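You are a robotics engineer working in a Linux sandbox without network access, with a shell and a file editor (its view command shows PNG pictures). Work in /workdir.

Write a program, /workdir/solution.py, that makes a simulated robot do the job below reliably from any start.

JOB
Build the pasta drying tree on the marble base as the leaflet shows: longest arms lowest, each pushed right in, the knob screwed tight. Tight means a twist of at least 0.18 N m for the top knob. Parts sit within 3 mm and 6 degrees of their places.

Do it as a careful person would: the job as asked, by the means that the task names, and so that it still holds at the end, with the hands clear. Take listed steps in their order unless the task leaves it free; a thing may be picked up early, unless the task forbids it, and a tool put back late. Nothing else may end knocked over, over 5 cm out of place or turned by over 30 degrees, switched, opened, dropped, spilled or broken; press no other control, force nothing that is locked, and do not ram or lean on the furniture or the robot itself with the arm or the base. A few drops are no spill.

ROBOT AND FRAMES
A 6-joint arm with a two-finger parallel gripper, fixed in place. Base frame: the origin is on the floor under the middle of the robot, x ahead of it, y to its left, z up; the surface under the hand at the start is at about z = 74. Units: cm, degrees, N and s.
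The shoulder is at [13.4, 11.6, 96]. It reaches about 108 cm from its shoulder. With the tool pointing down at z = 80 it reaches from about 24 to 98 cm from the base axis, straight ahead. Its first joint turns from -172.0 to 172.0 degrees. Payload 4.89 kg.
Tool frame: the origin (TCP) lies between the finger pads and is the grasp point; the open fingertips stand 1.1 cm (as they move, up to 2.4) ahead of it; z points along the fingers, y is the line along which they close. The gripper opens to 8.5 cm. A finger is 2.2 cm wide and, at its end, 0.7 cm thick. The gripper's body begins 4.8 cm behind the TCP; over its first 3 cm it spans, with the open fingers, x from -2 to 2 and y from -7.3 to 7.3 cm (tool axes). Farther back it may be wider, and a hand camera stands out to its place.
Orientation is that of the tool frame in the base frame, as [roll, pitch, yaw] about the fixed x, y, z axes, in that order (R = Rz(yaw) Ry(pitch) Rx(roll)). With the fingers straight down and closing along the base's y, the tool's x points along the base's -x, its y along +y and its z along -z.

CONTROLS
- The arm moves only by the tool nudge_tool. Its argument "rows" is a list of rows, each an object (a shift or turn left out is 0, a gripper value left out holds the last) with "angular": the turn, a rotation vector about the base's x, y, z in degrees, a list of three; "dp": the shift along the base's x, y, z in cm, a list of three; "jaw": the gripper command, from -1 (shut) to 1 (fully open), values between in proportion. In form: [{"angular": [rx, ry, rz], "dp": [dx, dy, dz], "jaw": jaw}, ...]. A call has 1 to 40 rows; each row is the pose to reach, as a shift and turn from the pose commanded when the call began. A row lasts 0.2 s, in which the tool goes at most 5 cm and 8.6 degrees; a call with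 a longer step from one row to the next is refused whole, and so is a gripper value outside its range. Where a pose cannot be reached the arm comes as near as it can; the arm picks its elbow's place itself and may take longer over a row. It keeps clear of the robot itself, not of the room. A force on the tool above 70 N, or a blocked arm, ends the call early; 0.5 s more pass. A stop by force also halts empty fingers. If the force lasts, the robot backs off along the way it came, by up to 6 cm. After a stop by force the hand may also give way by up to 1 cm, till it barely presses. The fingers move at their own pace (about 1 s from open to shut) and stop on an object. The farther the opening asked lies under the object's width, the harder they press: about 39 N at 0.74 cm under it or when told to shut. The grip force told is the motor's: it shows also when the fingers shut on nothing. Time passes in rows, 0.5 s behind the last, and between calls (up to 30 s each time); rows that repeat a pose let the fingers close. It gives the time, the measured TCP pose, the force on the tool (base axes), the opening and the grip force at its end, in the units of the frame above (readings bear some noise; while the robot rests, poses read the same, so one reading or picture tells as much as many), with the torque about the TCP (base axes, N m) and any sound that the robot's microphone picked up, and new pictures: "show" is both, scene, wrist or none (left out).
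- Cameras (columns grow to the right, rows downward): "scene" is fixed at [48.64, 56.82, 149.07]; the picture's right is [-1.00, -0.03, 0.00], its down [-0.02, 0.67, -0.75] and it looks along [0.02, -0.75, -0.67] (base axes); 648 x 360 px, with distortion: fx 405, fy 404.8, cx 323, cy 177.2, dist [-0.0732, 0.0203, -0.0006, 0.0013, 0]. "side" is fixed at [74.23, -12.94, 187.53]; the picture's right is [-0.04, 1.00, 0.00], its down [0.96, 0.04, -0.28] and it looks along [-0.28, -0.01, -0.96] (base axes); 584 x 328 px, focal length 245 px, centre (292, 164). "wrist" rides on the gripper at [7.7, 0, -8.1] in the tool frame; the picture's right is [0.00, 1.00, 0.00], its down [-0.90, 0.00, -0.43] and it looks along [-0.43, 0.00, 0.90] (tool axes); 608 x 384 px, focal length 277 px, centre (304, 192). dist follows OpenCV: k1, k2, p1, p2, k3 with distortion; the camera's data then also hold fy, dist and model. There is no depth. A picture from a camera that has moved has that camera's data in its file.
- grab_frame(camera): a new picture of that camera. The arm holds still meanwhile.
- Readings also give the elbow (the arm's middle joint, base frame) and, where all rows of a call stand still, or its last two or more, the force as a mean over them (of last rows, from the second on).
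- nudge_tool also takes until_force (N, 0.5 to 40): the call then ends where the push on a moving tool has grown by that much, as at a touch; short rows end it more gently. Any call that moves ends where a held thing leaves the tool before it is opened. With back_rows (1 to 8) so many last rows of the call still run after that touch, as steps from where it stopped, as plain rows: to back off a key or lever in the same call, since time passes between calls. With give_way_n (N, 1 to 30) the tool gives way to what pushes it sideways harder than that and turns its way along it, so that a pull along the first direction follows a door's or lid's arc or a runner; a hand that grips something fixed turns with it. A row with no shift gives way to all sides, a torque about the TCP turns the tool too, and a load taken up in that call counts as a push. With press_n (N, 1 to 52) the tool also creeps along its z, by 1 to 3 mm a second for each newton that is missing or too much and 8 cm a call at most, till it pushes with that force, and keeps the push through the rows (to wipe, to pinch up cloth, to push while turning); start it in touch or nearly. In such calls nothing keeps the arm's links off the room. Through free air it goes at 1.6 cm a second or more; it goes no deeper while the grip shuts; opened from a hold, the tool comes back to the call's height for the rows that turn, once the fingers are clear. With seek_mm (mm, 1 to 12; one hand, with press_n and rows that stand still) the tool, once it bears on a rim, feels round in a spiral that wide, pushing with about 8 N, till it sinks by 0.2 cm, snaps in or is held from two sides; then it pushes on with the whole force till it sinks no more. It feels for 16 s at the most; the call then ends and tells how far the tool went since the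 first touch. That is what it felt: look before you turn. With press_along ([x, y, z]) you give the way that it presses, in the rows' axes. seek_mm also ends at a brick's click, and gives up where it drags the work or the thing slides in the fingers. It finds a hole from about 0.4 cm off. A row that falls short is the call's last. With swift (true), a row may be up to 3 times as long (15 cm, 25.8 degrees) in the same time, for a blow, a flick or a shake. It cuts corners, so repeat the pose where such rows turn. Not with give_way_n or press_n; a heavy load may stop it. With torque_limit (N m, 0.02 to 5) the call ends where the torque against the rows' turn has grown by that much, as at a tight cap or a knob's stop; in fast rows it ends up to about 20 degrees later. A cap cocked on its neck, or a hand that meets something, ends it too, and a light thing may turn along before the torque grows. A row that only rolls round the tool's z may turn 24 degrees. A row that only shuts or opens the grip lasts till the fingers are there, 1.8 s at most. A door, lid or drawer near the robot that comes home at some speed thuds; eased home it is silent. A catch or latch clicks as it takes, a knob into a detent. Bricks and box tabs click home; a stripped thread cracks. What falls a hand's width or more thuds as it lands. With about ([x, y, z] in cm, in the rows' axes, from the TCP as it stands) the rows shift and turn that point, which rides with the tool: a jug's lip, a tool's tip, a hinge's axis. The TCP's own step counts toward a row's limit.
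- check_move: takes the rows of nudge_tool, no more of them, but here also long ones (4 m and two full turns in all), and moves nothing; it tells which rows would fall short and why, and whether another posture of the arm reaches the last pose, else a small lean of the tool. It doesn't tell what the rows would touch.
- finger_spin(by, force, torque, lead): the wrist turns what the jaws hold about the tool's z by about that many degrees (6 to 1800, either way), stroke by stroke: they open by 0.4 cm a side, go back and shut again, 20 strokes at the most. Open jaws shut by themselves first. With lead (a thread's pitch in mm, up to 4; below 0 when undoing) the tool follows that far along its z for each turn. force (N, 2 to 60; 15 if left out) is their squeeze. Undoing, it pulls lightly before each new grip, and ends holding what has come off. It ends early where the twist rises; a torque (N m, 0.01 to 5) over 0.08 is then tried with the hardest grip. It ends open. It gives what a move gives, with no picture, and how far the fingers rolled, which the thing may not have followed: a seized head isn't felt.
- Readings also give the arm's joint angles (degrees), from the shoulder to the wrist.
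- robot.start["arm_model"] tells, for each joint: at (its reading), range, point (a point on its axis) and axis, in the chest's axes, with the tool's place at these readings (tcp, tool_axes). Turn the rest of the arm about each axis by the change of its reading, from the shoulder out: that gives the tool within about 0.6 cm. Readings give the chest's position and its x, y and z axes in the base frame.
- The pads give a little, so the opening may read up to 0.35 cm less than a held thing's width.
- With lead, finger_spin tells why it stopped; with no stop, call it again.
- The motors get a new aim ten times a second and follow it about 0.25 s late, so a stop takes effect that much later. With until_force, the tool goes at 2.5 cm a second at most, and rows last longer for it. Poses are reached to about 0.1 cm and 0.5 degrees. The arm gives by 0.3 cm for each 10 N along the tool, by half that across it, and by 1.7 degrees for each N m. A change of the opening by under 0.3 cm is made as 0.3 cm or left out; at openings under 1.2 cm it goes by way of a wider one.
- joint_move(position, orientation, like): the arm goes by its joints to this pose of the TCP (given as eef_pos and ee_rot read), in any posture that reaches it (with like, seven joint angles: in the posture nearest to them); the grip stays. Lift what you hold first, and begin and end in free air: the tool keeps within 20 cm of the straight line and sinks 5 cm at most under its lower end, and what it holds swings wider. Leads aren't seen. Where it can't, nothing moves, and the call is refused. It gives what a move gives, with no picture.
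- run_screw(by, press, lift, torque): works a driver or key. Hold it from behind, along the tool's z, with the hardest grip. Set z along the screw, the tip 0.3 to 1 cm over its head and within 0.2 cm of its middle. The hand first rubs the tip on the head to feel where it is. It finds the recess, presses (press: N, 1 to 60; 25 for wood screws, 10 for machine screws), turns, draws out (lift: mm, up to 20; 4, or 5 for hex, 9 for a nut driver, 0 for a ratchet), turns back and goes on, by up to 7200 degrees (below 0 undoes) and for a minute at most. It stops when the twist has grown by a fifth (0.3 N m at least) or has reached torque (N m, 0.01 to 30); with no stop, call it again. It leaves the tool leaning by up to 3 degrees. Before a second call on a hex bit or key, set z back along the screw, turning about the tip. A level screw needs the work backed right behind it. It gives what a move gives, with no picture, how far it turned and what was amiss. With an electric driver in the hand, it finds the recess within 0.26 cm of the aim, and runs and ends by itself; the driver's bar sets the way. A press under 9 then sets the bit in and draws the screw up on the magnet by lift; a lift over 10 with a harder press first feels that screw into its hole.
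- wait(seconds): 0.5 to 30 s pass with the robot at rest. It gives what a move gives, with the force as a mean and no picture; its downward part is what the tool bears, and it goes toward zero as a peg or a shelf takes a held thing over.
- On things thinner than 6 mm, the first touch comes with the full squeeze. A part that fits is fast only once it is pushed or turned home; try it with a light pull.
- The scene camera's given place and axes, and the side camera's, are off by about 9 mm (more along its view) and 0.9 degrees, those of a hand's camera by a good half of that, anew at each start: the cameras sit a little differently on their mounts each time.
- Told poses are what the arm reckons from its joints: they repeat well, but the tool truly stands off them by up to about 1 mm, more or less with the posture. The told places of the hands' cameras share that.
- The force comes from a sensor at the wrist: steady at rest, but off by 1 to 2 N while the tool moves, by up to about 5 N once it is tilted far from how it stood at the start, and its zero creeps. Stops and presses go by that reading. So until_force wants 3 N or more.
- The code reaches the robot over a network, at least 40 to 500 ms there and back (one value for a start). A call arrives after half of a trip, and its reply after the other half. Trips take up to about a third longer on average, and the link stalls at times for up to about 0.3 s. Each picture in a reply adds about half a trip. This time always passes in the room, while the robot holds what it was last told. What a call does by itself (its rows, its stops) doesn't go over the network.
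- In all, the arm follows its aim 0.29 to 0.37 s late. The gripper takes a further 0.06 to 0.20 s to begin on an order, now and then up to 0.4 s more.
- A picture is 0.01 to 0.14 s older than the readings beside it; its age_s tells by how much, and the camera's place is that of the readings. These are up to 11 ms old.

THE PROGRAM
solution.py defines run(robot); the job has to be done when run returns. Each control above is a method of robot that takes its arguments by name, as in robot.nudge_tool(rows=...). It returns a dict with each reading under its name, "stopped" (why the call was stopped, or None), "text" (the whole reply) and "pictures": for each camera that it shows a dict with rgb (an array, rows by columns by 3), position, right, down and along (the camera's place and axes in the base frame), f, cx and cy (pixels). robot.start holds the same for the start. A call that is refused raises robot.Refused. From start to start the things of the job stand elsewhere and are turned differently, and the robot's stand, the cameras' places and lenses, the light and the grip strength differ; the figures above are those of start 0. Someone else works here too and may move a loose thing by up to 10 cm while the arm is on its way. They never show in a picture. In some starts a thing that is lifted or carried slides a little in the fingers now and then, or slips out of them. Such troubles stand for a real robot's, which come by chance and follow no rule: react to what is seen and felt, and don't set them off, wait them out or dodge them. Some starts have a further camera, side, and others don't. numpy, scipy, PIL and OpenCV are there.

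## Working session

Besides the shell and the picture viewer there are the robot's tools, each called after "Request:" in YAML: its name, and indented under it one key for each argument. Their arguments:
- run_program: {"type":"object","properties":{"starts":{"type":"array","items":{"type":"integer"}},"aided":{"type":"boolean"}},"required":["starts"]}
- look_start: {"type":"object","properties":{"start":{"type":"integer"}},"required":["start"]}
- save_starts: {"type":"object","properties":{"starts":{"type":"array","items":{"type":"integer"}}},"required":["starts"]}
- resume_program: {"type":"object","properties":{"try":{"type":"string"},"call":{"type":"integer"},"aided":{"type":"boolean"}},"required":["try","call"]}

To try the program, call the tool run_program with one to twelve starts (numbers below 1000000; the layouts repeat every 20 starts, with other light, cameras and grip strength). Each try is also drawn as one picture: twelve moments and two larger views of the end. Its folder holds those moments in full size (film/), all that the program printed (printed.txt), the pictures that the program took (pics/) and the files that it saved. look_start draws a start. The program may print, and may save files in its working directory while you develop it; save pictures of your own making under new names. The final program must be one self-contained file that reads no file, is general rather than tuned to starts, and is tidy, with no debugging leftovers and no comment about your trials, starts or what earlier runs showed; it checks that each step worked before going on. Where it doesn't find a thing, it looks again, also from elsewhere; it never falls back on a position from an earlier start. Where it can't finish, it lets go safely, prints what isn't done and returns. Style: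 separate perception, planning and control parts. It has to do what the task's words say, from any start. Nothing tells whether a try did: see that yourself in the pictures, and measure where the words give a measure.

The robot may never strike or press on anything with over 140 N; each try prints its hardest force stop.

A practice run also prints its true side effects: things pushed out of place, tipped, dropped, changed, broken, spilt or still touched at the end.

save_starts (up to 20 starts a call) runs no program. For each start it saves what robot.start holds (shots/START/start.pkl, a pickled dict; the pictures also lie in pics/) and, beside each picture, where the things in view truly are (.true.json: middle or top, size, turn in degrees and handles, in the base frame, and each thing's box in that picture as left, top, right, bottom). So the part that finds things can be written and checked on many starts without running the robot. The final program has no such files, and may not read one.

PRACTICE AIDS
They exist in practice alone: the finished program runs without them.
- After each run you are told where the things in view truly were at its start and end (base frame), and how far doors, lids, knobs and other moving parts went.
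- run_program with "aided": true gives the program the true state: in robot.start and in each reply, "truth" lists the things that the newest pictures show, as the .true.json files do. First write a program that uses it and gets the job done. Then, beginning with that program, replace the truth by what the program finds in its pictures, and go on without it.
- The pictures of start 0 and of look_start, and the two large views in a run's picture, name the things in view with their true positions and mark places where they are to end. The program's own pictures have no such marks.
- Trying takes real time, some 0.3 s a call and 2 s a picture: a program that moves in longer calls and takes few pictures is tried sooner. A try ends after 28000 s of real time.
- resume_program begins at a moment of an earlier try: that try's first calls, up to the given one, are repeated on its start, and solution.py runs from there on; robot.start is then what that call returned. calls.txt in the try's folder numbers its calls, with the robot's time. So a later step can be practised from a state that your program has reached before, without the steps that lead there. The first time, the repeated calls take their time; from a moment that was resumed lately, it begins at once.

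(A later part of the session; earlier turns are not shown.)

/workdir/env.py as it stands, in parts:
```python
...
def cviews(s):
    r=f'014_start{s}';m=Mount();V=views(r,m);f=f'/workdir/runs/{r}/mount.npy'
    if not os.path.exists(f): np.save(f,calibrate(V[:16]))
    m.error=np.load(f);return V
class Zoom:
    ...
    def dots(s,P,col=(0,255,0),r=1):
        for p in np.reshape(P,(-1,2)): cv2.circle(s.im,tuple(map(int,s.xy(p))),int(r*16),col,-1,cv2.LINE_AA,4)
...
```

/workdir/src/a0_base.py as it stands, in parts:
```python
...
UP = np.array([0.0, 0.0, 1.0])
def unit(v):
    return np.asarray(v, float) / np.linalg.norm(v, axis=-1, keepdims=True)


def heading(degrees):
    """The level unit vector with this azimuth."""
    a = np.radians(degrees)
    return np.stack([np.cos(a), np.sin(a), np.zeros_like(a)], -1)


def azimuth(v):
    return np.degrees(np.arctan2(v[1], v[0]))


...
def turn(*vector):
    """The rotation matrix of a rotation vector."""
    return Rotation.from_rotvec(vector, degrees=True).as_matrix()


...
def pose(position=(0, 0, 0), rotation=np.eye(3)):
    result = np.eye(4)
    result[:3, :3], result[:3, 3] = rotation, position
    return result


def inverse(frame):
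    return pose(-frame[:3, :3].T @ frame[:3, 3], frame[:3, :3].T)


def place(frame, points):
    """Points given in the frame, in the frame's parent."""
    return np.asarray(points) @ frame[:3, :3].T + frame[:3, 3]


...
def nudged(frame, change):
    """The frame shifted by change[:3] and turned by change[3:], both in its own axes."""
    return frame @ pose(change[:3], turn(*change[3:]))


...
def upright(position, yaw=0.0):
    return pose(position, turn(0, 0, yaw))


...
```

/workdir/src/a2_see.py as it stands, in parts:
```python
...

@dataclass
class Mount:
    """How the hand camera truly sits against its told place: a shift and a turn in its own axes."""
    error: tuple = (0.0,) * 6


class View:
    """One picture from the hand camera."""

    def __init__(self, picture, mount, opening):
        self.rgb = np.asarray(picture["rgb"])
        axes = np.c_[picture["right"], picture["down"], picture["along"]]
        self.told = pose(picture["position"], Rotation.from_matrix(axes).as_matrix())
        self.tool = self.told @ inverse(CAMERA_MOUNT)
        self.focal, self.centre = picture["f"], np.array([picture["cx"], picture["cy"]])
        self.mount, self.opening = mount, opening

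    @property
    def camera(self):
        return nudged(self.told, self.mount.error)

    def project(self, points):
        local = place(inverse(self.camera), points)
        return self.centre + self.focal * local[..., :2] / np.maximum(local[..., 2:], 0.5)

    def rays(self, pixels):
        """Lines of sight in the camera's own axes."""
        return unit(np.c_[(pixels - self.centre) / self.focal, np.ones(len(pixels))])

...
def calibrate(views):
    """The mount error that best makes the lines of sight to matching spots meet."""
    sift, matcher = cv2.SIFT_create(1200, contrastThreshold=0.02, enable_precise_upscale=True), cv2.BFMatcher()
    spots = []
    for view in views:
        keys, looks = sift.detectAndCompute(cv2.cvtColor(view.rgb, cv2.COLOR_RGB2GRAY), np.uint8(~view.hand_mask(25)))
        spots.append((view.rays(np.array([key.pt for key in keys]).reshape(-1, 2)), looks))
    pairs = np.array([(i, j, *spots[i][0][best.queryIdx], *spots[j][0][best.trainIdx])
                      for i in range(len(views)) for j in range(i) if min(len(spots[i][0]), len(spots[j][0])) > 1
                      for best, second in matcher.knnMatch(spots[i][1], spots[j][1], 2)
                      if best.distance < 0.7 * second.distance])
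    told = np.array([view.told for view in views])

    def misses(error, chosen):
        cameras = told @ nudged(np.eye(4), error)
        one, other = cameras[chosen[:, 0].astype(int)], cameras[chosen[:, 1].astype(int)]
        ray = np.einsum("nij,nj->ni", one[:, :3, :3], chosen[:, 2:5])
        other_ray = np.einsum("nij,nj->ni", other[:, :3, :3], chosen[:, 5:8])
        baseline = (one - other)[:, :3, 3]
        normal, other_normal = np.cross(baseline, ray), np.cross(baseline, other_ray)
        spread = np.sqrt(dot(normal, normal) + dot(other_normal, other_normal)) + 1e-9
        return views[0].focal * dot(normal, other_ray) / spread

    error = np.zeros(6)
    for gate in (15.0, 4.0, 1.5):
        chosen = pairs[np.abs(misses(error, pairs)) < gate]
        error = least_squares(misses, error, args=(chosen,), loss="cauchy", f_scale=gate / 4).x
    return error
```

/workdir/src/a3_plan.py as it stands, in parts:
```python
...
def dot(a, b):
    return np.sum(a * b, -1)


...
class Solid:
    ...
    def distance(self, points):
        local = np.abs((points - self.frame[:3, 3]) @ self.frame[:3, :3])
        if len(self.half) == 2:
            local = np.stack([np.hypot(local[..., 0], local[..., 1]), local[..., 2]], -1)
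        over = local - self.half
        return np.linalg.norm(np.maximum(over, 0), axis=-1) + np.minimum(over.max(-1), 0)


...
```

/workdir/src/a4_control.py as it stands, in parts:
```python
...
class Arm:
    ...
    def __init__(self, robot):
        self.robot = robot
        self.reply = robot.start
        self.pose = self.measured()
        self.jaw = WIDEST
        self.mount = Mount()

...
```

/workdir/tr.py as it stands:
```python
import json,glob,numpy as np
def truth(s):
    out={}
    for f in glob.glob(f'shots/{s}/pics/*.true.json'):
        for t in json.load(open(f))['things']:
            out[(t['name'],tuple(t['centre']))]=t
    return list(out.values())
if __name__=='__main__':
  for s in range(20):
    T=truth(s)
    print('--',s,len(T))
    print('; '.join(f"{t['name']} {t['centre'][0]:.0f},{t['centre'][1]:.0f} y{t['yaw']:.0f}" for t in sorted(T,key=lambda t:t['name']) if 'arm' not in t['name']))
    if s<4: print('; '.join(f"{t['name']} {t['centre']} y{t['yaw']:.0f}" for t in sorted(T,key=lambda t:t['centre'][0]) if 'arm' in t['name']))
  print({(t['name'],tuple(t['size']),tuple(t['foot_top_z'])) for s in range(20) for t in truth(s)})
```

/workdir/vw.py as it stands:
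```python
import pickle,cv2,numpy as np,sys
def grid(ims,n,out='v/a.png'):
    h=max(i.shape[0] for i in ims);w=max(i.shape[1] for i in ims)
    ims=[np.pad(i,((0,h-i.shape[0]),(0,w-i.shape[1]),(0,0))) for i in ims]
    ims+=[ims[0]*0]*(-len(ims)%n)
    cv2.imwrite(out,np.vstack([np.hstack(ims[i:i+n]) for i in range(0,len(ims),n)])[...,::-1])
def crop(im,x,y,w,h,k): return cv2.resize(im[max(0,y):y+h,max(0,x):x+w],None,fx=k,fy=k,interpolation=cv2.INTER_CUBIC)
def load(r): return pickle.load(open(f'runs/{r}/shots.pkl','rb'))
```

View /workdir/v/a.png

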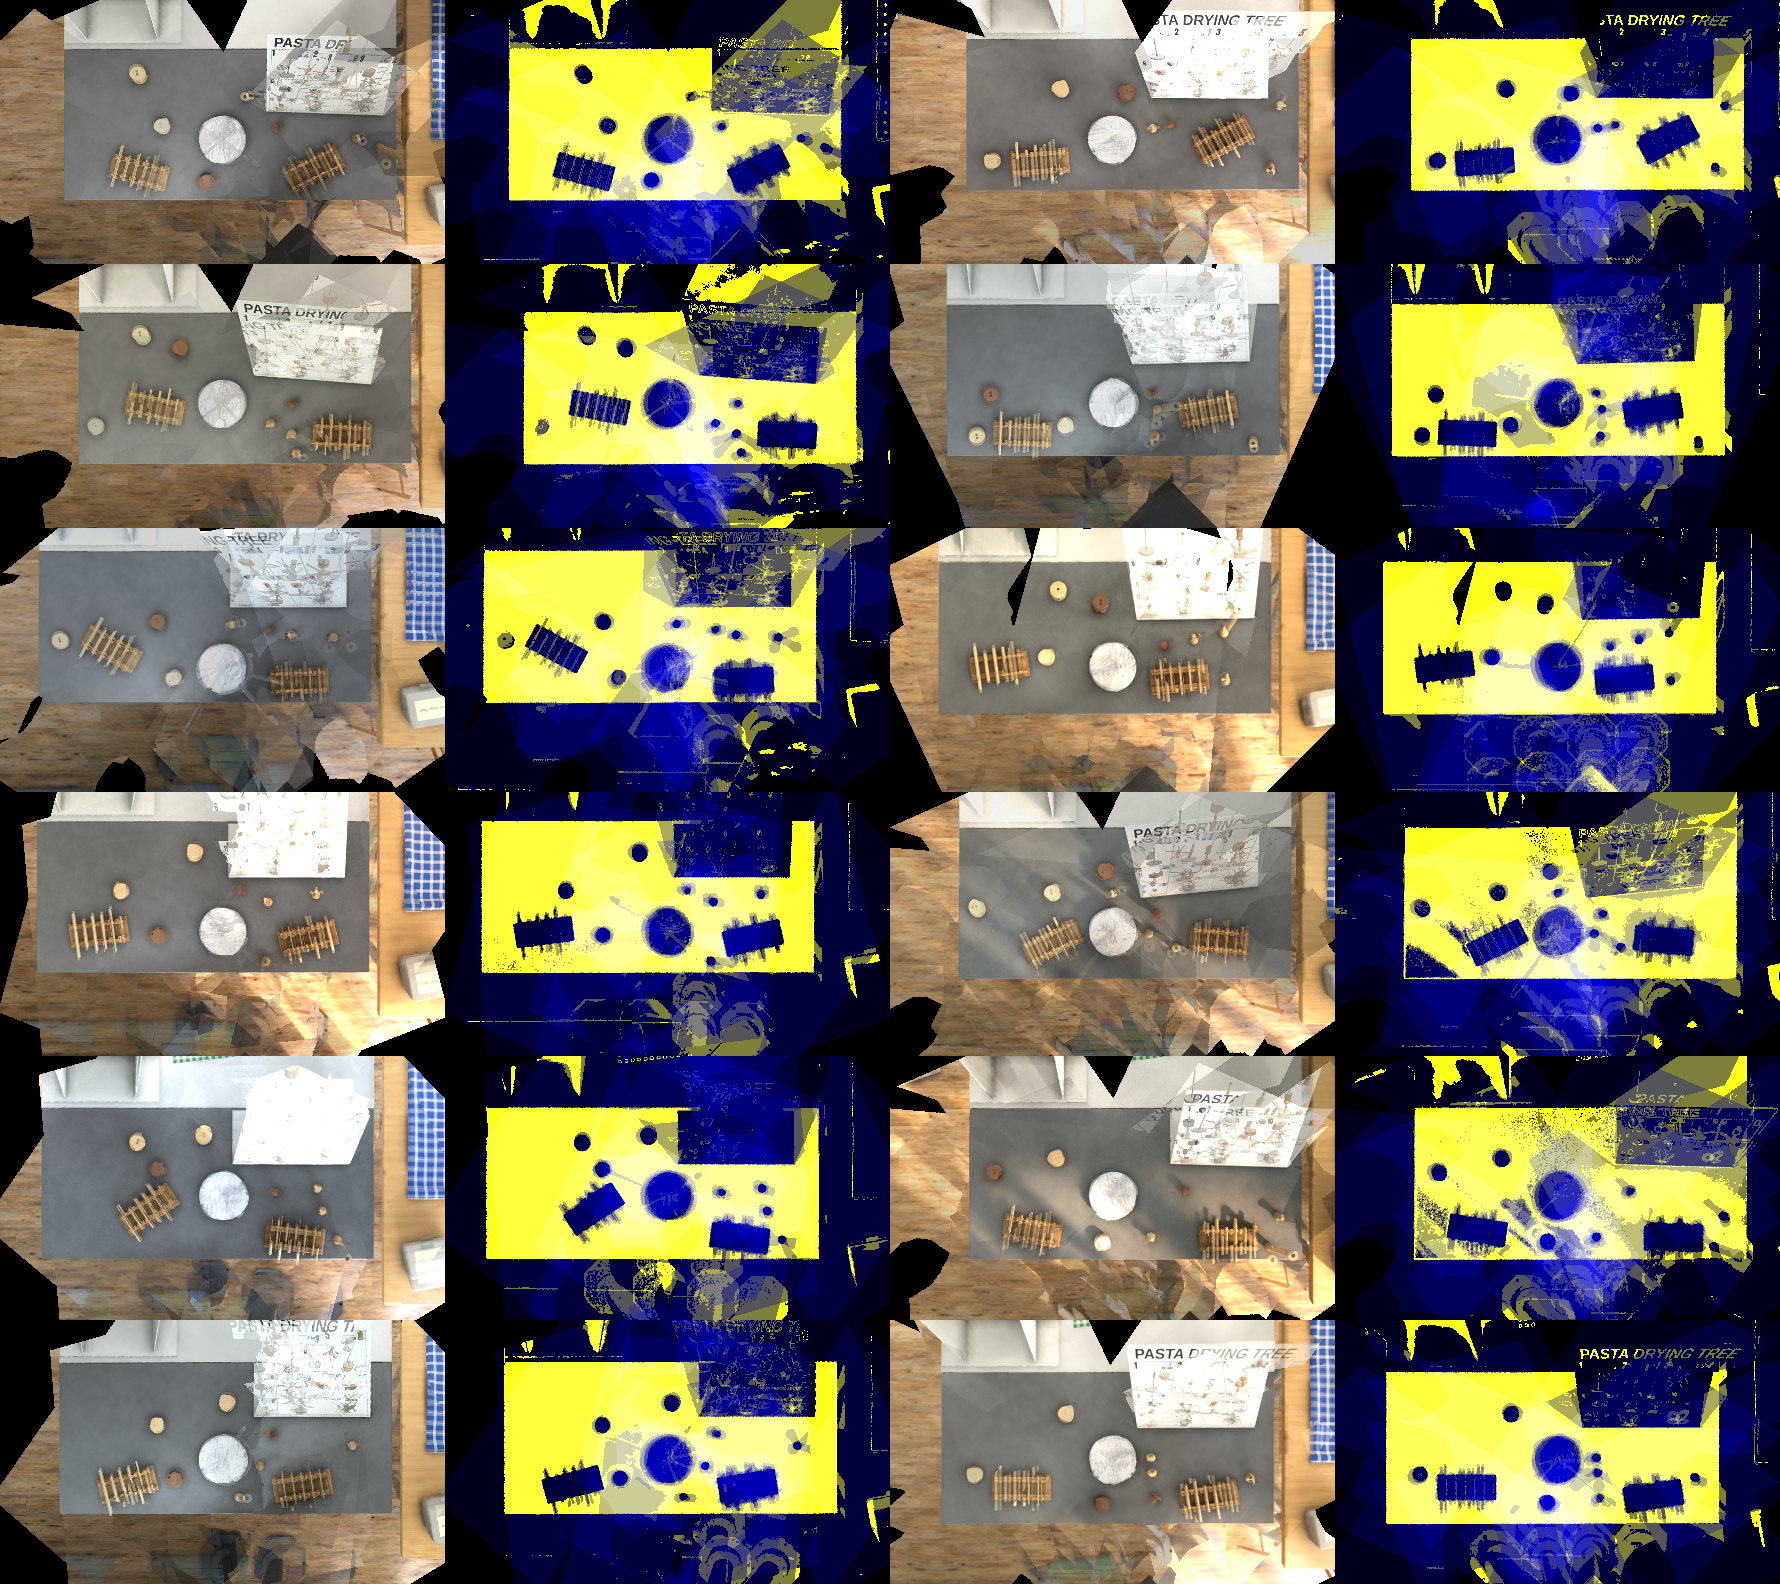

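```bash
cd /workdir && cat > t.py <<'E'
from env import *
from vw import load
S=load('004_start0');print([(i,s['tag']) for i,s in enumerate(S)])
grid([s['rgb'] for s in S],4)
E
python t.py
```

```text
[(0, 'hand'), (1, 'jaw'), (2, 'hand'), (3, 'jaw'), (4, 'hub'), (5, 'hub'), (6, 'dk'), (7, 'dk'), (8, 'rack'), (9, 'rack'), (10, 'rack'), (11, 'rod'), (12, 'rod'), (13, 'rod'), (14, 'knob'), (15, 'knob'), (16, 'sl')]
```

View /workdir/v/a.png

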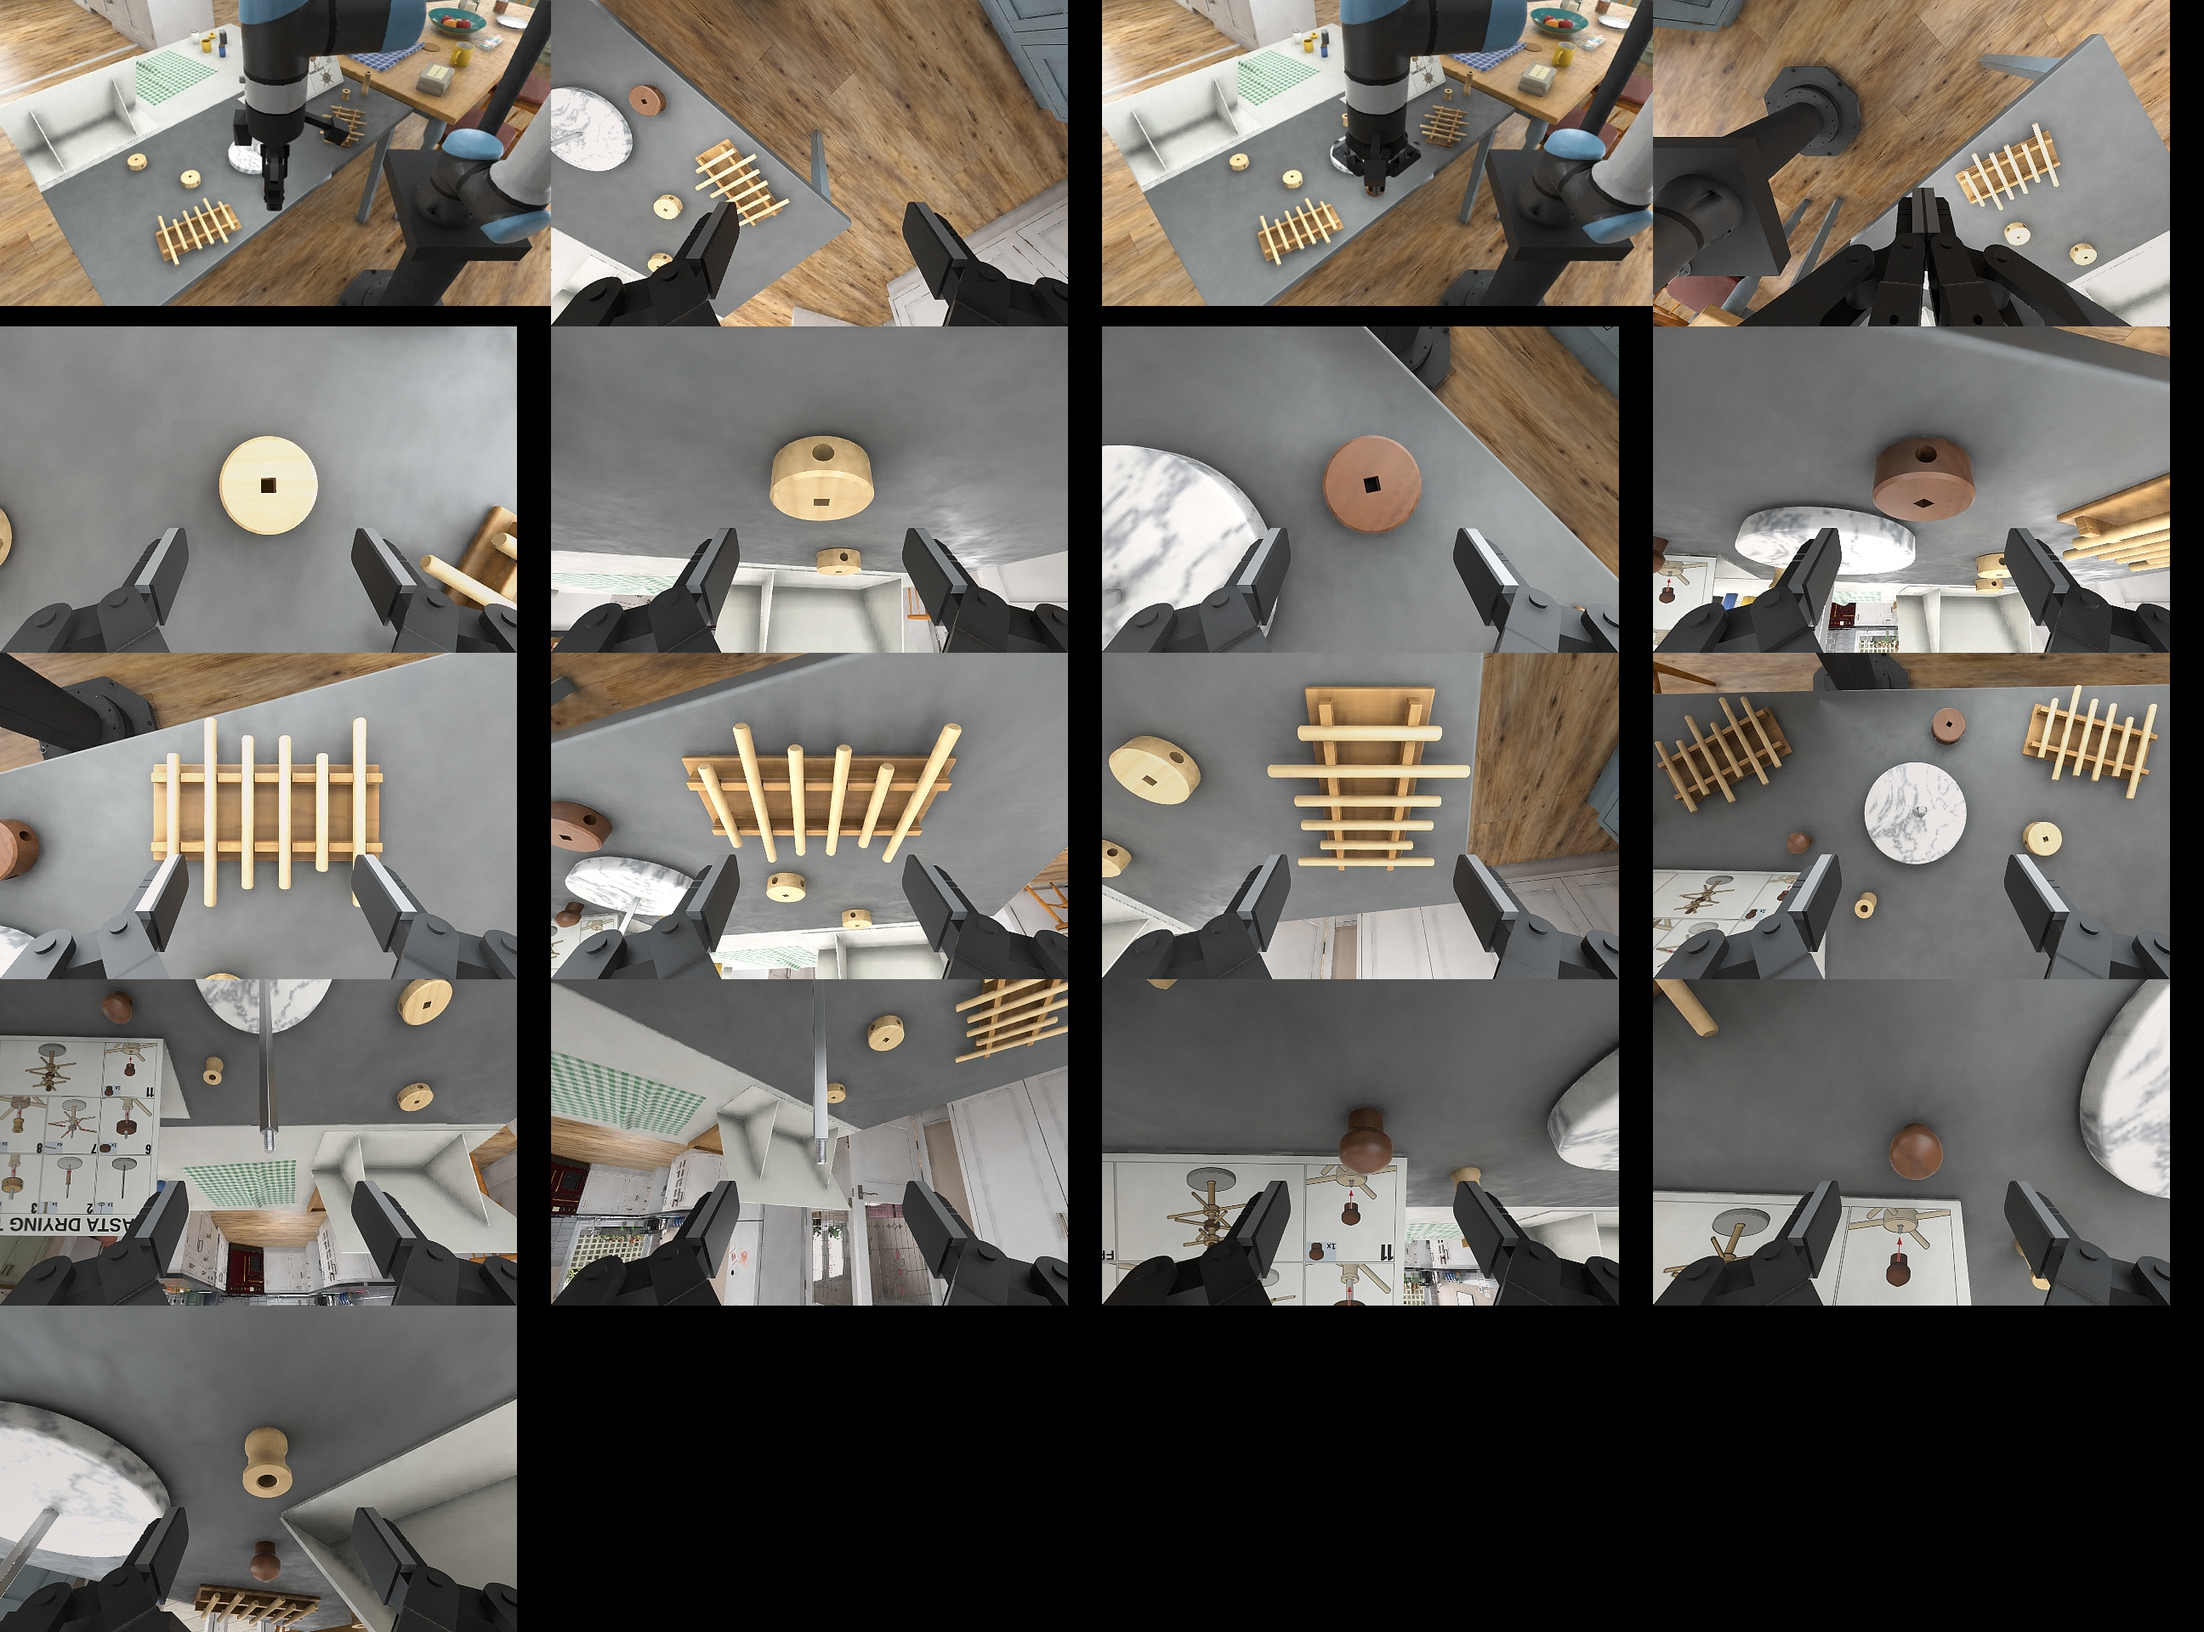

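```bash
cd /workdir && cat > src/a1_things.py <<'E'

# ======================================================================================
# Things: the robot's hand and the parts of the kit.
# ======================================================================================

TABLE = 74.0
WIDEST = 8.53
CAMERA_MOUNT = pose([7.69, 0.0, -8.11], turn(0, -25.5, 0) @ turn(0, 0, 90))


def fingertip(opening):
    """How far the fingertips stand ahead of the TCP."""
    return 1.1 + np.sqrt(5.7 ** 2 - (opening / 2 - 0.6) ** 2) - 4.37


@dataclass(frozen=True, eq=False)
class Kind:
    """A turned shape about the z axis, with its origin in its middle."""
    name: str
    family: str
    profile: np.ndarray  # (radius, z) from bottom to top
    dark: bool = False

    @property
    def length(self):
        return 2 * self.profile[-1, 1]

    @property
    def radius(self):
        return self.profile[:, 0].max()

    @property
    def sockets(self):
        """The azimuths of a hub's sockets; the faces of its square bore lie at 0, 90, ..."""
        return np.arange(4) * 90.0 + 45.0 * self.dark if self.family == "hub" else []


def mirrored(length, *end):
    """The profile of a shape with two like ends, each given as (radius, distance from the end)."""
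    half = np.array(end) - (0, length / 2)
    return np.r_[half, half[::-1] * (1, -1)]


SLEEVE_END = (1.38, 0), (1.5, 0.12), (1.5, 0.6), (1.2, 1.2)
LONG_SLEEVE = Kind("long sleeve", "sleeve", mirrored(10.0, *SLEEVE_END))
SHORT_SLEEVE = Kind("short sleeve", "sleeve", mirrored(3.6, *SLEEVE_END))
PALE_HUB = Kind("pale hub", "hub", mirrored(2.4, (2.65, 0), (2.8, 0.15)))
DARK_HUB = Kind("dark hub", "hub", PALE_HUB.profile, dark=True)
LONG_ARM, MEDIUM_ARM, SHORT_ARM = (Kind(f"{size} arm", "arm", mirrored(length, (0.35, 0), (0.5, 0.15)))
                                   for size, length in (("long", 16.0), ("medium", 13.0), ("short", 10.0)))
KNOB = Kind("knob", "knob", np.array([(1.15, 0), (1.15, 1.3), (1.5, 1.8), (1.6, 2.4), (1.45, 3.0), (0.9, 3.5),
                                      (0.3, 3.7)]) - (0, 1.85), dark=True)
MARBLE = Kind("marble base", "base", mirrored(2.4, (8.3, 0), (8.5, 0.2)))

LEAFLET_STEPS = ([LONG_SLEEVE, PALE_HUB] + [LONG_ARM] * 4 + [SHORT_SLEEVE, DARK_HUB] + [MEDIUM_ARM] * 4
                 + [SHORT_SLEEVE, PALE_HUB] + [SHORT_ARM] * 4 + [KNOB])

SQUARE_BORE, ROUND_BORE, SOCKET_WIDTH, SOCKET_DEPTH = 0.86, 1.2, 1.05, 2.0
ROD_WIDTH, STUD_WIDTH = 0.8, 0.6
ROD_SHOULDER, ROD_TOP = 25.4, 26.9  # above the middle of the marble
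RACK_HEIGHT = 2.05  # of an arm's axis above the table
LEAFLET_WIDTH, LEAFLET_HEIGHT, LEAFLET_DEPTH = 42.0, 26.7, 13.0
E
python - <<'E'
s=open('/workdir/src/a2_see.py').read()
s=s.replace('''@dataclass
class Mount:
    """How the hand camera truly sits against its told place: a shift and a turn in its own axes."""
    error: tuple = (0.0,) * 6
''','''@dataclass
class HandCamera:
    """What is learnt about the hand camera while the job runs."""
    error: tuple = (0.0,) * 6  # its true place against the told one, in its own axes
    cast: float = 0.0  # the warmth that grey has in its pictures


def ramp(value, low, high):
    return np.clip((value - low) / (high - low), 0, 1)


def warmth(rgb):
    return np.log((rgb[..., 0] + 8.0) / (rgb[..., 2] + 8.0))


def brightness(rgb):
    return np.log(rgb[..., 1] + 8.0)


def woodness(rgb, cast):
    """From 0 to 1: how much a colour looks like wood, which turns white where it is overexposed."""
    return np.maximum(ramp(warmth(rgb) - cast, 0.2, 0.34), ramp(rgb[..., 0], 228, 250))
''')
s=s.replace("picture, mount, opening","picture, hand_camera, opening").replace("self.mount, self.opening = mount, opening","self.hand_camera, self.opening = hand_camera, opening").replace("self.mount.error","self.hand_camera.error")
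s=s.replace('''        self.tool = self.told @''','''        self.smooth = cv2.GaussianBlur(np.float32(self.rgb), (0, 0), 0.6)
        self.tool = self.told @''')
s=s.replace('''    def rays(self''','''    def colours(self, pixels):
        """The colours at a two-dimensional array of pixels."""
        return cv2.remap(self.smooth, np.float32(pixels), None, cv2.INTER_LINEAR, borderMode=cv2.BORDER_REPLICATE)

    def shows(self, pixels, margin=4):
        """Which pixels lie inside the picture."""
        return np.all((pixels > margin) & (pixels < np.array(self.rgb.shape[1::-1]) - margin - 1), -1)

    def rays(self''')
s=s.replace('''        error = least_squares(misses, error, args=(chosen,), loss="cauchy", f_scale=gate / 4).x''','''        error = least_squares(lambda e: np.r_[misses(e, chosen), np.tile(e / 8, 100)], error,
                              loss="cauchy", f_scale=gate / 4).x''')
open('/workdir/src/a2_see.py','w').write(s)
E
cat > src/a2b_fit.py <<'E'


# ---- Fitting a shape to the edges in pictures ----

OUTLINE, RIM, HOLE = range(3)


def contour(kind, eye):
    """Samples of the edges that a shape shows to an eye in its own frame.

    Rows of point, tangent, direction away from the wood, and the sort of edge."""
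    spacing = max(0.1, np.linalg.norm(eye) / 90)
    (radii, levels), steps = kind.profile.T, np.diff(kind.profile, axis=0)
    normals = np.r_[[(0, -1)], unit(steps[:, ::-1] * (1, -1)), [(0, 1)]]
    found = []

    def add(points, tangents, outward, sort):
        points, tangents, outward = np.broadcast_arrays(points, tangents, outward)
        found.append(np.c_[points, tangents, outward, np.full(len(points), sort)])

    for radius, level, below, above in zip(radii, levels, normals, normals[1:]):
        out = heading(np.linspace(0, 360, int(6.3 * radius / spacing) + 12, endpoint=False))
        points = radius * out + level * UP
        lower, upper = (dot(n[0] * out + n[1] * UP, eye - points) for n in (below, above))
        edge = lower * upper < 0
        if below[0] * above[1] > below[1] * above[0]:
            add(points[edge], np.cross(UP, out[edge]), (below + above)[0] * out[edge] + (below + above)[1] * UP, RIM)
    for (radius, level), step, normal in zip(kind.profile, steps, normals[1:]):
        cosine = (radius - normal[1] / normal[0] * (eye[2] - level)) / (np.hypot(*eye[:2]) + 1e-9)
        count = int(np.linalg.norm(step) / spacing)
        if abs(cosine) < 1 and count:
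            for out in heading(azimuth(eye) + np.degrees(np.arccos(cosine)) * np.array([1, -1])):
                along = step[0] * out + step[1] * UP
                shares = (np.arange(count)[:, None] + 0.5) / count
                add(radius * out + level * UP + shares * along, along, normal[0] * out + normal[1] * UP, OUTLINE)

    end = np.sign(eye[2]) * levels[-1] * UP
    out = heading(np.arange(0, 360, 15.0))
    if abs(unit(eye - end)[2]) > 0.4 and kind.family == "sleeve":
        add(end + ROUND_BORE / 2 * out, np.cross(UP, out), -out, HOLE)
    if abs(unit(eye - end)[2]) > 0.4 and kind.family == "hub":
        for face in out[::6]:
            along = np.cross(UP, face)
            add(end + SQUARE_BORE / 2 * face + np.linspace(-0.3, 0.3, 7)[:, None] * along, along, -face, HOLE)
    for axis in heading(np.array(kind.sockets)):
        if unit(eye - kind.radius * axis) @ axis > 0.3:
            spokes = out[:, :1] * np.cross(UP, axis) + out[:, 1:2] * UP
            depth = np.sqrt(kind.radius ** 2 - (SOCKET_WIDTH / 2 * out[:, :1]) ** 2)
            add(depth * axis + SOCKET_WIDTH / 2 * spokes, np.cross(axis, spokes), -spokes, HOLE)

    samples = np.vstack(found)
    sight = samples[:, None, :3] + np.geomspace(0.2, 8, 16)[:, None] * unit(eye - samples[:, :3])[:, None]
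    inside = np.interp(sight[..., 2], levels, radii, left=0, right=0) - np.hypot(sight[..., 0], sight[..., 1])
    return samples[inside.max(1) < 0.03]


def behind_fingers(view, points):
    """Which points the fingers hide, or come close to hiding."""
    local, eye = (place(inverse(view.tool), each) for each in (points, view.camera[:3, 3]))
    x, y, z = np.moveaxis(local[:, None] + np.linspace(0, 0.9, 90)[:, None] * (eye - local)[:, None], -1, 0)
    gap, back = view.opening / 2, fingertip(view.opening) - z
    pads = (np.abs(x) < 1.25) & (np.abs(np.abs(y) - gap - 0.6) < 0.85) & (back > -0.1) & (back < 4)
    links = (np.abs(x) < 2.0) & (np.abs(y) < 7.5) & (back > 3.7) & ((np.abs(y) > gap - 0.6) | (z < -3.5))
    return (pads | links).any(1)


def find_edges(view, pixels, normals, holes, reach):
    """Along each normal: how far off the best edge lies, and its weight from 0 to 1."""
    steps = np.arange(-reach - 3, reach + 3.1, 0.5)
    rgb = view.colours(pixels[:, None] + steps[:, None] * normals[:, None])
    warm, bright, wood = warmth(rgb) - view.hand_camera.cast, brightness(rgb), woodness(rgb, view.hand_camera.cast)
    inner, outer, steps = np.s_[:, 1:-9], np.s_[:, 9:-1], steps[5:-5]
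    darker = bright[inner] - bright[outer]
    stands_out = np.maximum(warm[inner] - warm[outer], 0) * 2 + 0.7 * darker * (1 - ramp(warm[outer], 0.3, 0.6))
    stands_out = np.maximum(stands_out, np.maximum(1.5 * (warm[inner] - warm[outer]), 0.3 * np.abs(darker)))
    likely = np.where(holes[:, None], 1.5 * darker, stands_out * wood[inner])
    slope = np.linalg.norm(rgb[:, 6:-4] - rgb[:, 4:-6], axis=-1)
    before, here, after = slope[:, :-2], slope[:, 1:-1], slope[:, 2:]
    score = np.tanh(2 * likely[:, 1:-1]) * np.tanh(here / 20) * ((here >= before) & (here > after))
    best = np.arange(len(pixels)), np.argmax(score * np.exp(-0.5 * (steps[1:-1] / reach) ** 2), 1)
    vertex = 0.25 * (before - after)[best] / np.minimum((before - 2 * here + after)[best], -1e-6)
    return steps[1:-1][best[1]] + np.clip(vertex, -0.25, 0.25), np.maximum(score[best], 0)


@dataclass
class Fit:
    pose: np.ndarray
    support: np.ndarray  # for each sort of edge, the share that the pictures bear out; NaN if none is in view

    @property
    def worst(self):
        return np.nan_to_num(self.support, nan=1.0).min() if np.isfinite(self.support).any() else 0.0


def fit(kind, guess, views, spread, reaches=(8, 5, 3, 2, 2), held=False, screens=()):
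    """Refines the pose of a shape; spread is how sure the guess is, along and about its own axes.

    A held shape's pose is in the tool frame. The screens are solids that may hide it."""
    change = np.zeros(7)  # the last entry: by how many pixels blur swells the outline
    prior = 1 / np.r_[spread, 0.3]
    for reach in reaches:
        slopes, gaps, weights, sorts = [], [], [], []
        for view in views:
            frame = (view.tool if held else np.eye(4)) @ nudged(guess, change[:6])
            eye = view.camera[:3, 3]
            samples = contour(kind, place(inverse(frame), eye))
            points = place(frame, samples[:, :3])
            seen = view.shows(view.project(points)) & ~behind_fingers(view, points)
            sight = points[:, None] + np.linspace(0.02, 1, 40)[:, None] ** 2 * (eye - points)[:, None]
            for screen in screens:
                seen &= screen.distance(sight).min(1) > 0
            if not seen.any():
                continue
            local, tangents, outward, sort = np.split(samples[seen], (3, 6, 9), 1)
            pixels = view.project(points[seen])
            along, away = (view.project(place(frame, local + 0.01 * d)) - pixels for d in (tangents, outward))
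            normals = unit(along[:, ::-1] * (1, -1) + 1e-12)
            normals *= np.where(dot(normals, away) < 0, -1, 1)[:, None]
            gap, weight = find_edges(view, pixels, normals, sort[:, 0] == HOLE, reach)
            moves = [dot(view.project(place(nudged(frame, d), local)) - pixels, normals) for d in np.eye(6) / 100]
            slopes.append(np.c_[100 * np.transpose(moves), sort != HOLE])
            gaps.append(gap - change[6] * (sort[:, 0] != HOLE))
            weights.append(weight)
            sorts.append(sort[:, 0])
        if not slopes:
            return Fit(guess, np.full(3, np.nan))
        slopes, gaps, weights, sorts = map(np.concatenate, (slopes, gaps, weights, sorts))
        step = np.zeros(7)
        for scale in (reach / 2, reach / 3, reach / 4, reach / 4):
            trust = weights / (1 + ((gaps - slopes @ step) / scale) ** 2)
            step = np.linalg.solve(slopes.T * trust @ slopes + np.diag(prior ** 2),
                                   slopes.T @ (trust * gaps) - prior ** 2 * change)
        change += step
    agree = (np.abs(gaps - slopes @ step) < 1.2) & (weights > 0.15)
    return Fit(nudged(guess, change[:6]),
               np.array([agree[sorts == sort].mean() if (sorts == sort).sum() > 4 else np.nan for sort in range(3)]))
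E
sed -i 's/self.mount = Mount()/self.hand_camera = HandCamera()/; s/self.mount, self.opening/self.hand_camera, self.opening/' src/a4_control.py
python - <<'E'
s=open('/workdir/env.py').read()
s=s.replace('Mount()','HandCamera()').replace("    m.error=np.load(f);return V","    m.error=np.load(f);m.cast=float(np.median([warmth(v.smooth[60:230:4,200:400:4]) for v in V[:8]]));return V")
s+='''
def draw(z,v,kind,frame,held=False):
    if held: frame=v.tool@frame
    S=contour(kind,place(inverse(frame),v.camera[:3,3]));P=place(frame,S[:,:3]);h=behind_fingers(v,P)
    for k,c in enumerate(((0,255,0),(0,255,255),(255,0,0))): z.dots(v.project(P[(S[:,9]==k)&~h]),c)
def oldviews(r,s=0):
    from vw import load
    m=cviews(s)[0].hand_camera
    return [View(p,m,p['grip_width']) for p in load(r)]
'''
open('/workdir/env.py','w').write(s)
E
rm runs/014*/mount.npy
cat > t.py <<'E'
from env import *
V=oldviews('004_start0');ims=[]
def ground(v,px,z):
    r=v.camera[:3,:3]@v.rays(np.array([px],float))[0];c=v.camera[:3,3];return c+r*(z-c[2])/r[2]
for kind,c,yaw,ix in ((KNOB,ground(V[15],(310,200),76),0,(14,15,16,12)),(SHORT_SLEEVE,[62,-40.6,75.8],0,(16,12)),(PALE_HUB,[75.7,-11.9,75.2],151,(4,5)),(DARK_HUB,[51,-9.3,75.2],-33+45,(6,7))):
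    c=np.r_[c[:2],74+kind.length/2]
    t=time.time();f=fit(kind,upright(c,yaw),[V[i] for i in ix],(1,1,.3,.1,.1,10),(12,8,5,3,2,2));print(kind.name,f.pose[:3,3],azimuth(f.pose[:3,0]),f.support,time.time()-t)
    for i in ix[:3]:
        v=V[i];k=6 if kind.radius<2 else 4;z=Zoom(v,v.project(f.pose[:3,3]),600//k,600//k,k,1.3);draw(z,v,kind,f.pose);ims.append(z.im)
grid(ims,3)
E
python t.py
```

```text
knob [ 46.746 -40.776  75.954] -0.03215519869557928 [0.829 0.817   nan] 0.06055402755737305
short sleeve [ 62.037 -40.612  75.729] 0.005637065381198756 [0.941 0.791 1.   ] 0.03364157676696777
pale hub [ 75.737 -11.872  75.169] 151.30295261028147 [1. 1. 1.] 0.03752923011779785
dark hub [51.062 -9.296 75.155] 11.957165255192063 [0.906 0.968 0.988] 0.03642582893371582
```

View /workdir/v/a.png

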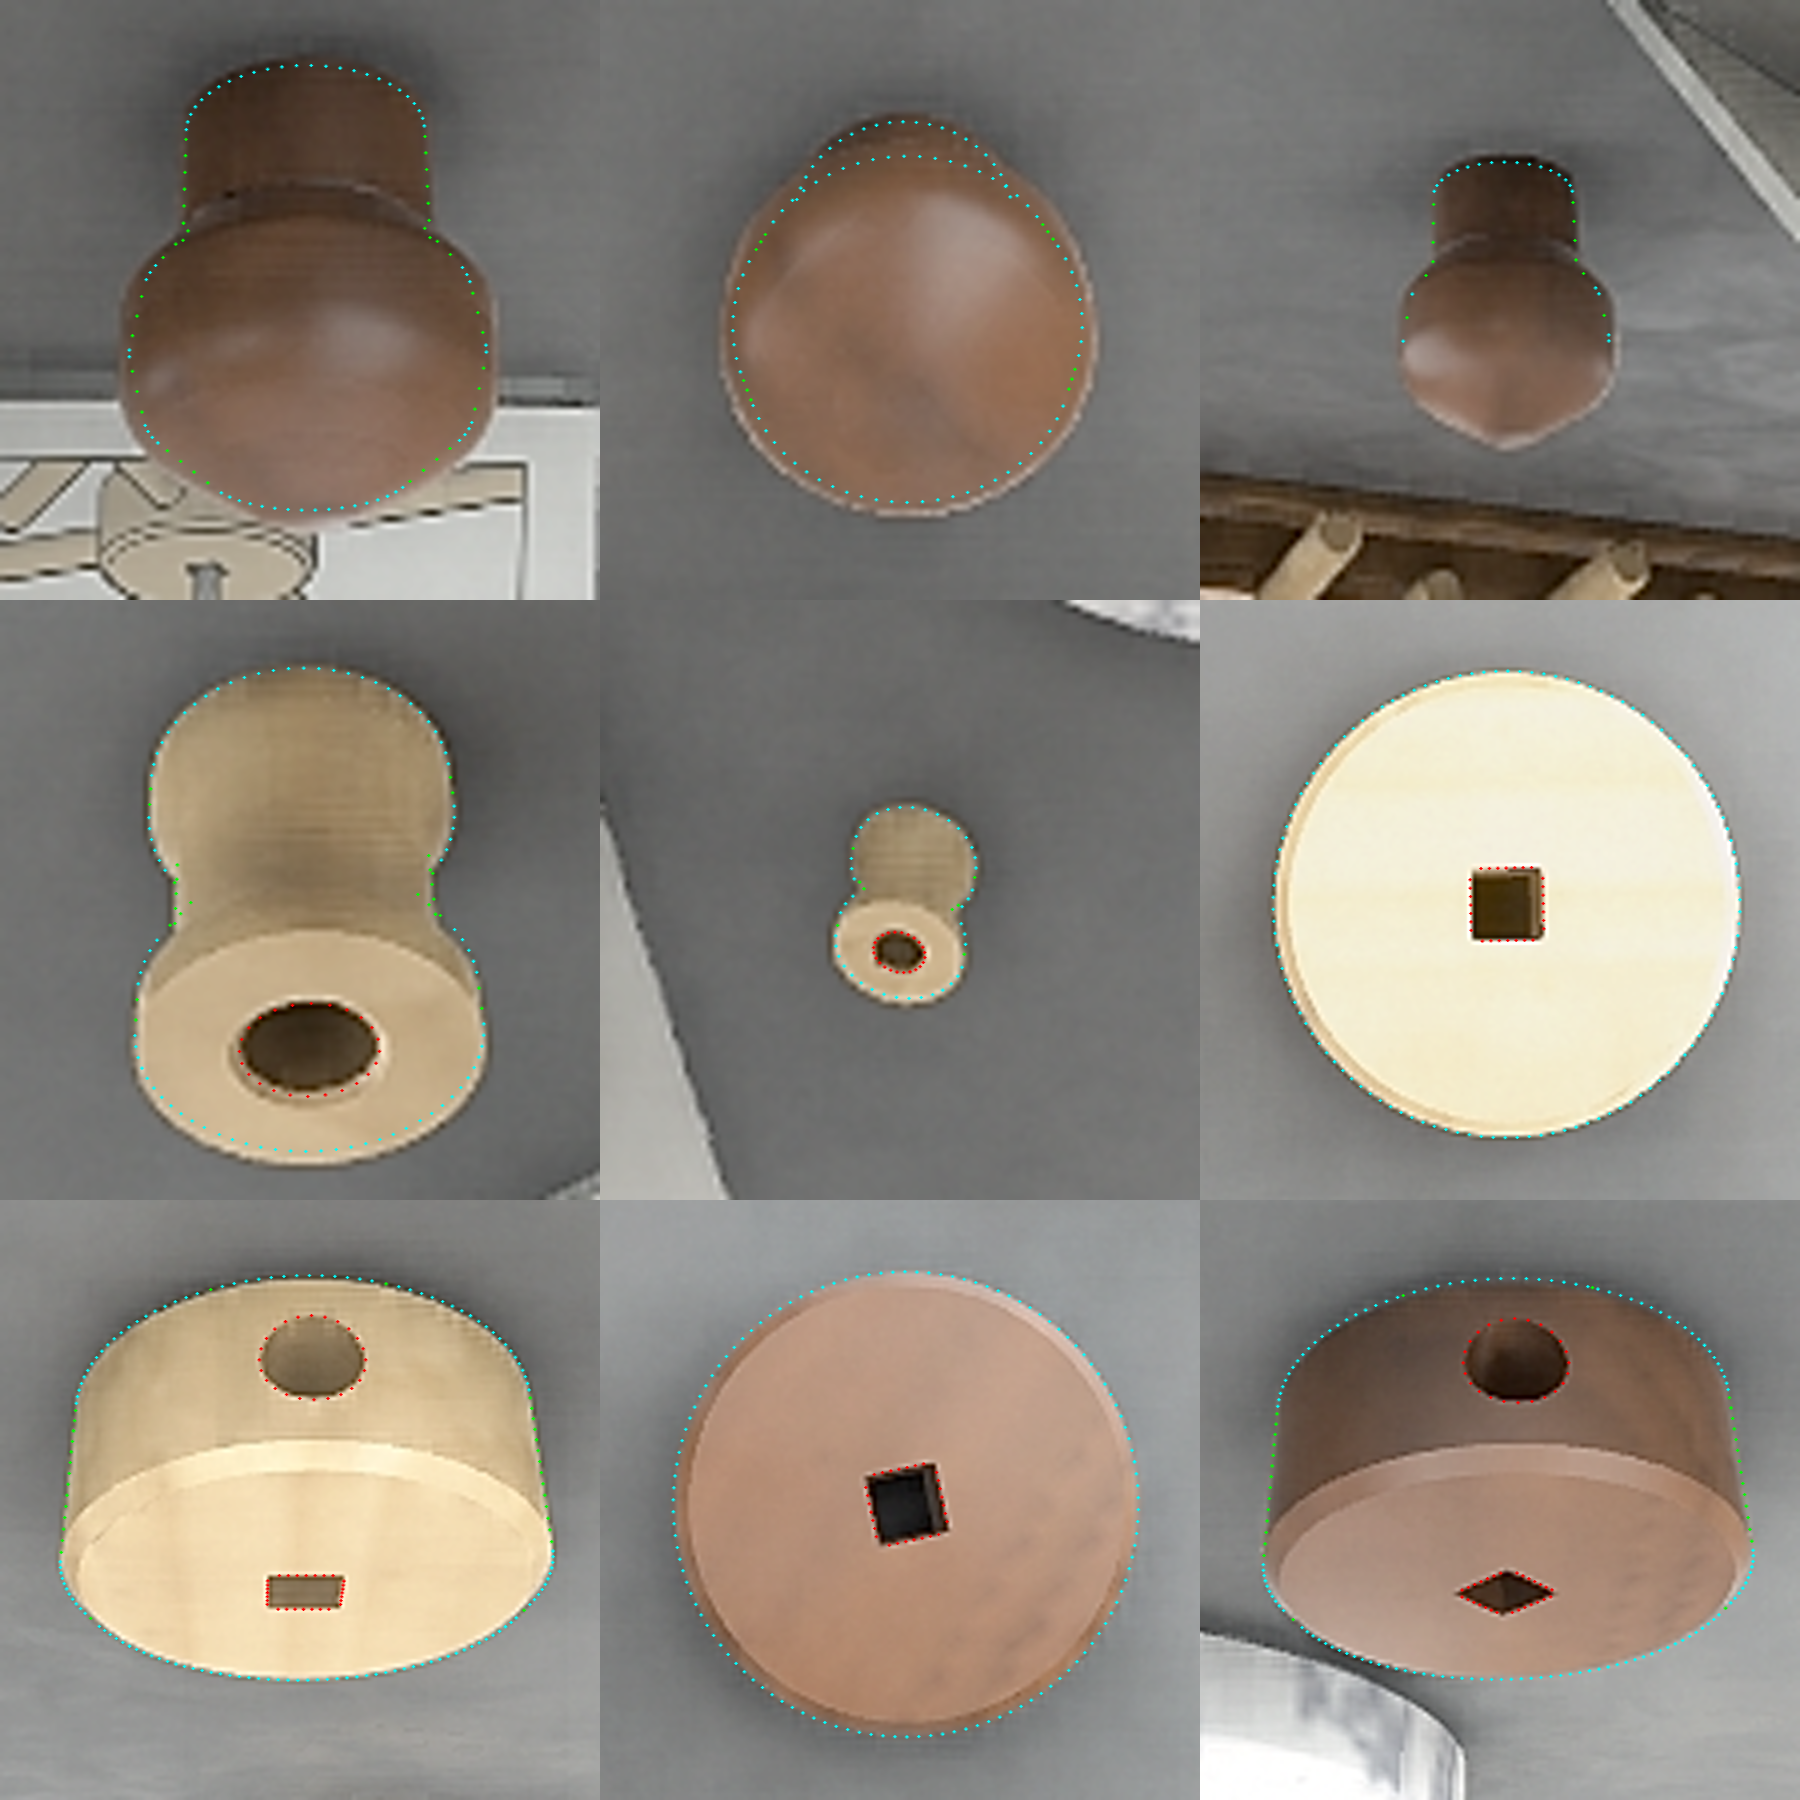

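```bash
cd /workdir && cat > t.py <<'E'
from env import *
from scipy.optimize import minimize
V=oldviews('004_start0');ims=[]
def gaps(kind,frame,views):
    G=[];W=[]
    for v in views:
        S=contour(kind,place(inverse(frame),v.camera[:3,3]));S=S[S[:,9]!=2];P=place(frame,S[:,:3]);px=v.project(P)
        a,w=(v.project(place(frame,S[:,:3]+.01*d))-px for d in (S[:,3:6],S[:,6:9]));n=unit(a[:,::-1]*(1,-1));n*=np.sign(dot(n,w))[:,None]
        g,w=find_edges(v,px,n,S[:,9]==2,3);G.append(g);W.append(w)
    G,W=np.concatenate(G),np.concatenate(W);return (np.log1p((G/.5)**2)*W).sum()/W.sum()
def knob(p):
    P=np.array([(p[0],0),(p[0],p[1]),(p[2],p[3]),(p[2],p[4]),(p[5],p[6]),(.05,p[7])])-(0,p[7]/2);return Kind('k','knob',P,True)
def sl(p): return Kind('s','sleeve',mirrored(3.6,(p[0],0),(p[0],p[1]),(p[2],p[3])))
for mk,p,c,ix in ((knob,[1.2,1.5,1.7,2.1,2.9,1.2,3.5,4.0],[46.746,-40.776],(14,15,16,12)),(sl,[1.5,.5,1.15,1.4],[62.037,-40.612],(16,12,11))):
    n=len(p)
    def f(x): k=mk(x[:n]);return gaps(k,upright([*x[n:],73.96+k.length/2]),[V[i] for i in ix])
    x=np.r_[p,c]
    for _ in range(3): r=minimize(f,x,method='Nelder-Mead',options=dict(initial_simplex=np.r_[[x],x+.08*np.eye(n+2)],maxfev=700));x=r.x
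    print(x,r.fun);kind=mk(x[:n]);F=upright([*x[n:],73.96+kind.length/2])
    for i in ix[:3]:
        v=V[i];k=6;z=Zoom(v,v.project(F[:3,3]),600//k,600//k,k,1.3);draw(z,v,kind,F);ims.append(z.im)
from vw import load
for r in ('005_start0','006_start0'): print([(i,s['tag']) for i,s in enumerate(load(r))])
grid(ims,3)
E
python t.py
```

```text
[  1.156   1.458   1.696   2.064   2.966   1.175   3.557   4.067  46.772 -40.793] 0.587386315990372
[  1.495   0.505   1.218   1.393  62.009 -40.612] 0.21170022909525033
[(0, 'hand'), (1, 'hand'), (2, 'hand'), (3, 'hand'), (4, 'pre'), (5, 'held'), (6, 'above'), (7, 'on'), (8, 'down'), (9, 'left')]
[(0, 'pre'), (1, 'held'), (2, 'above'), (3, 'end')]
```

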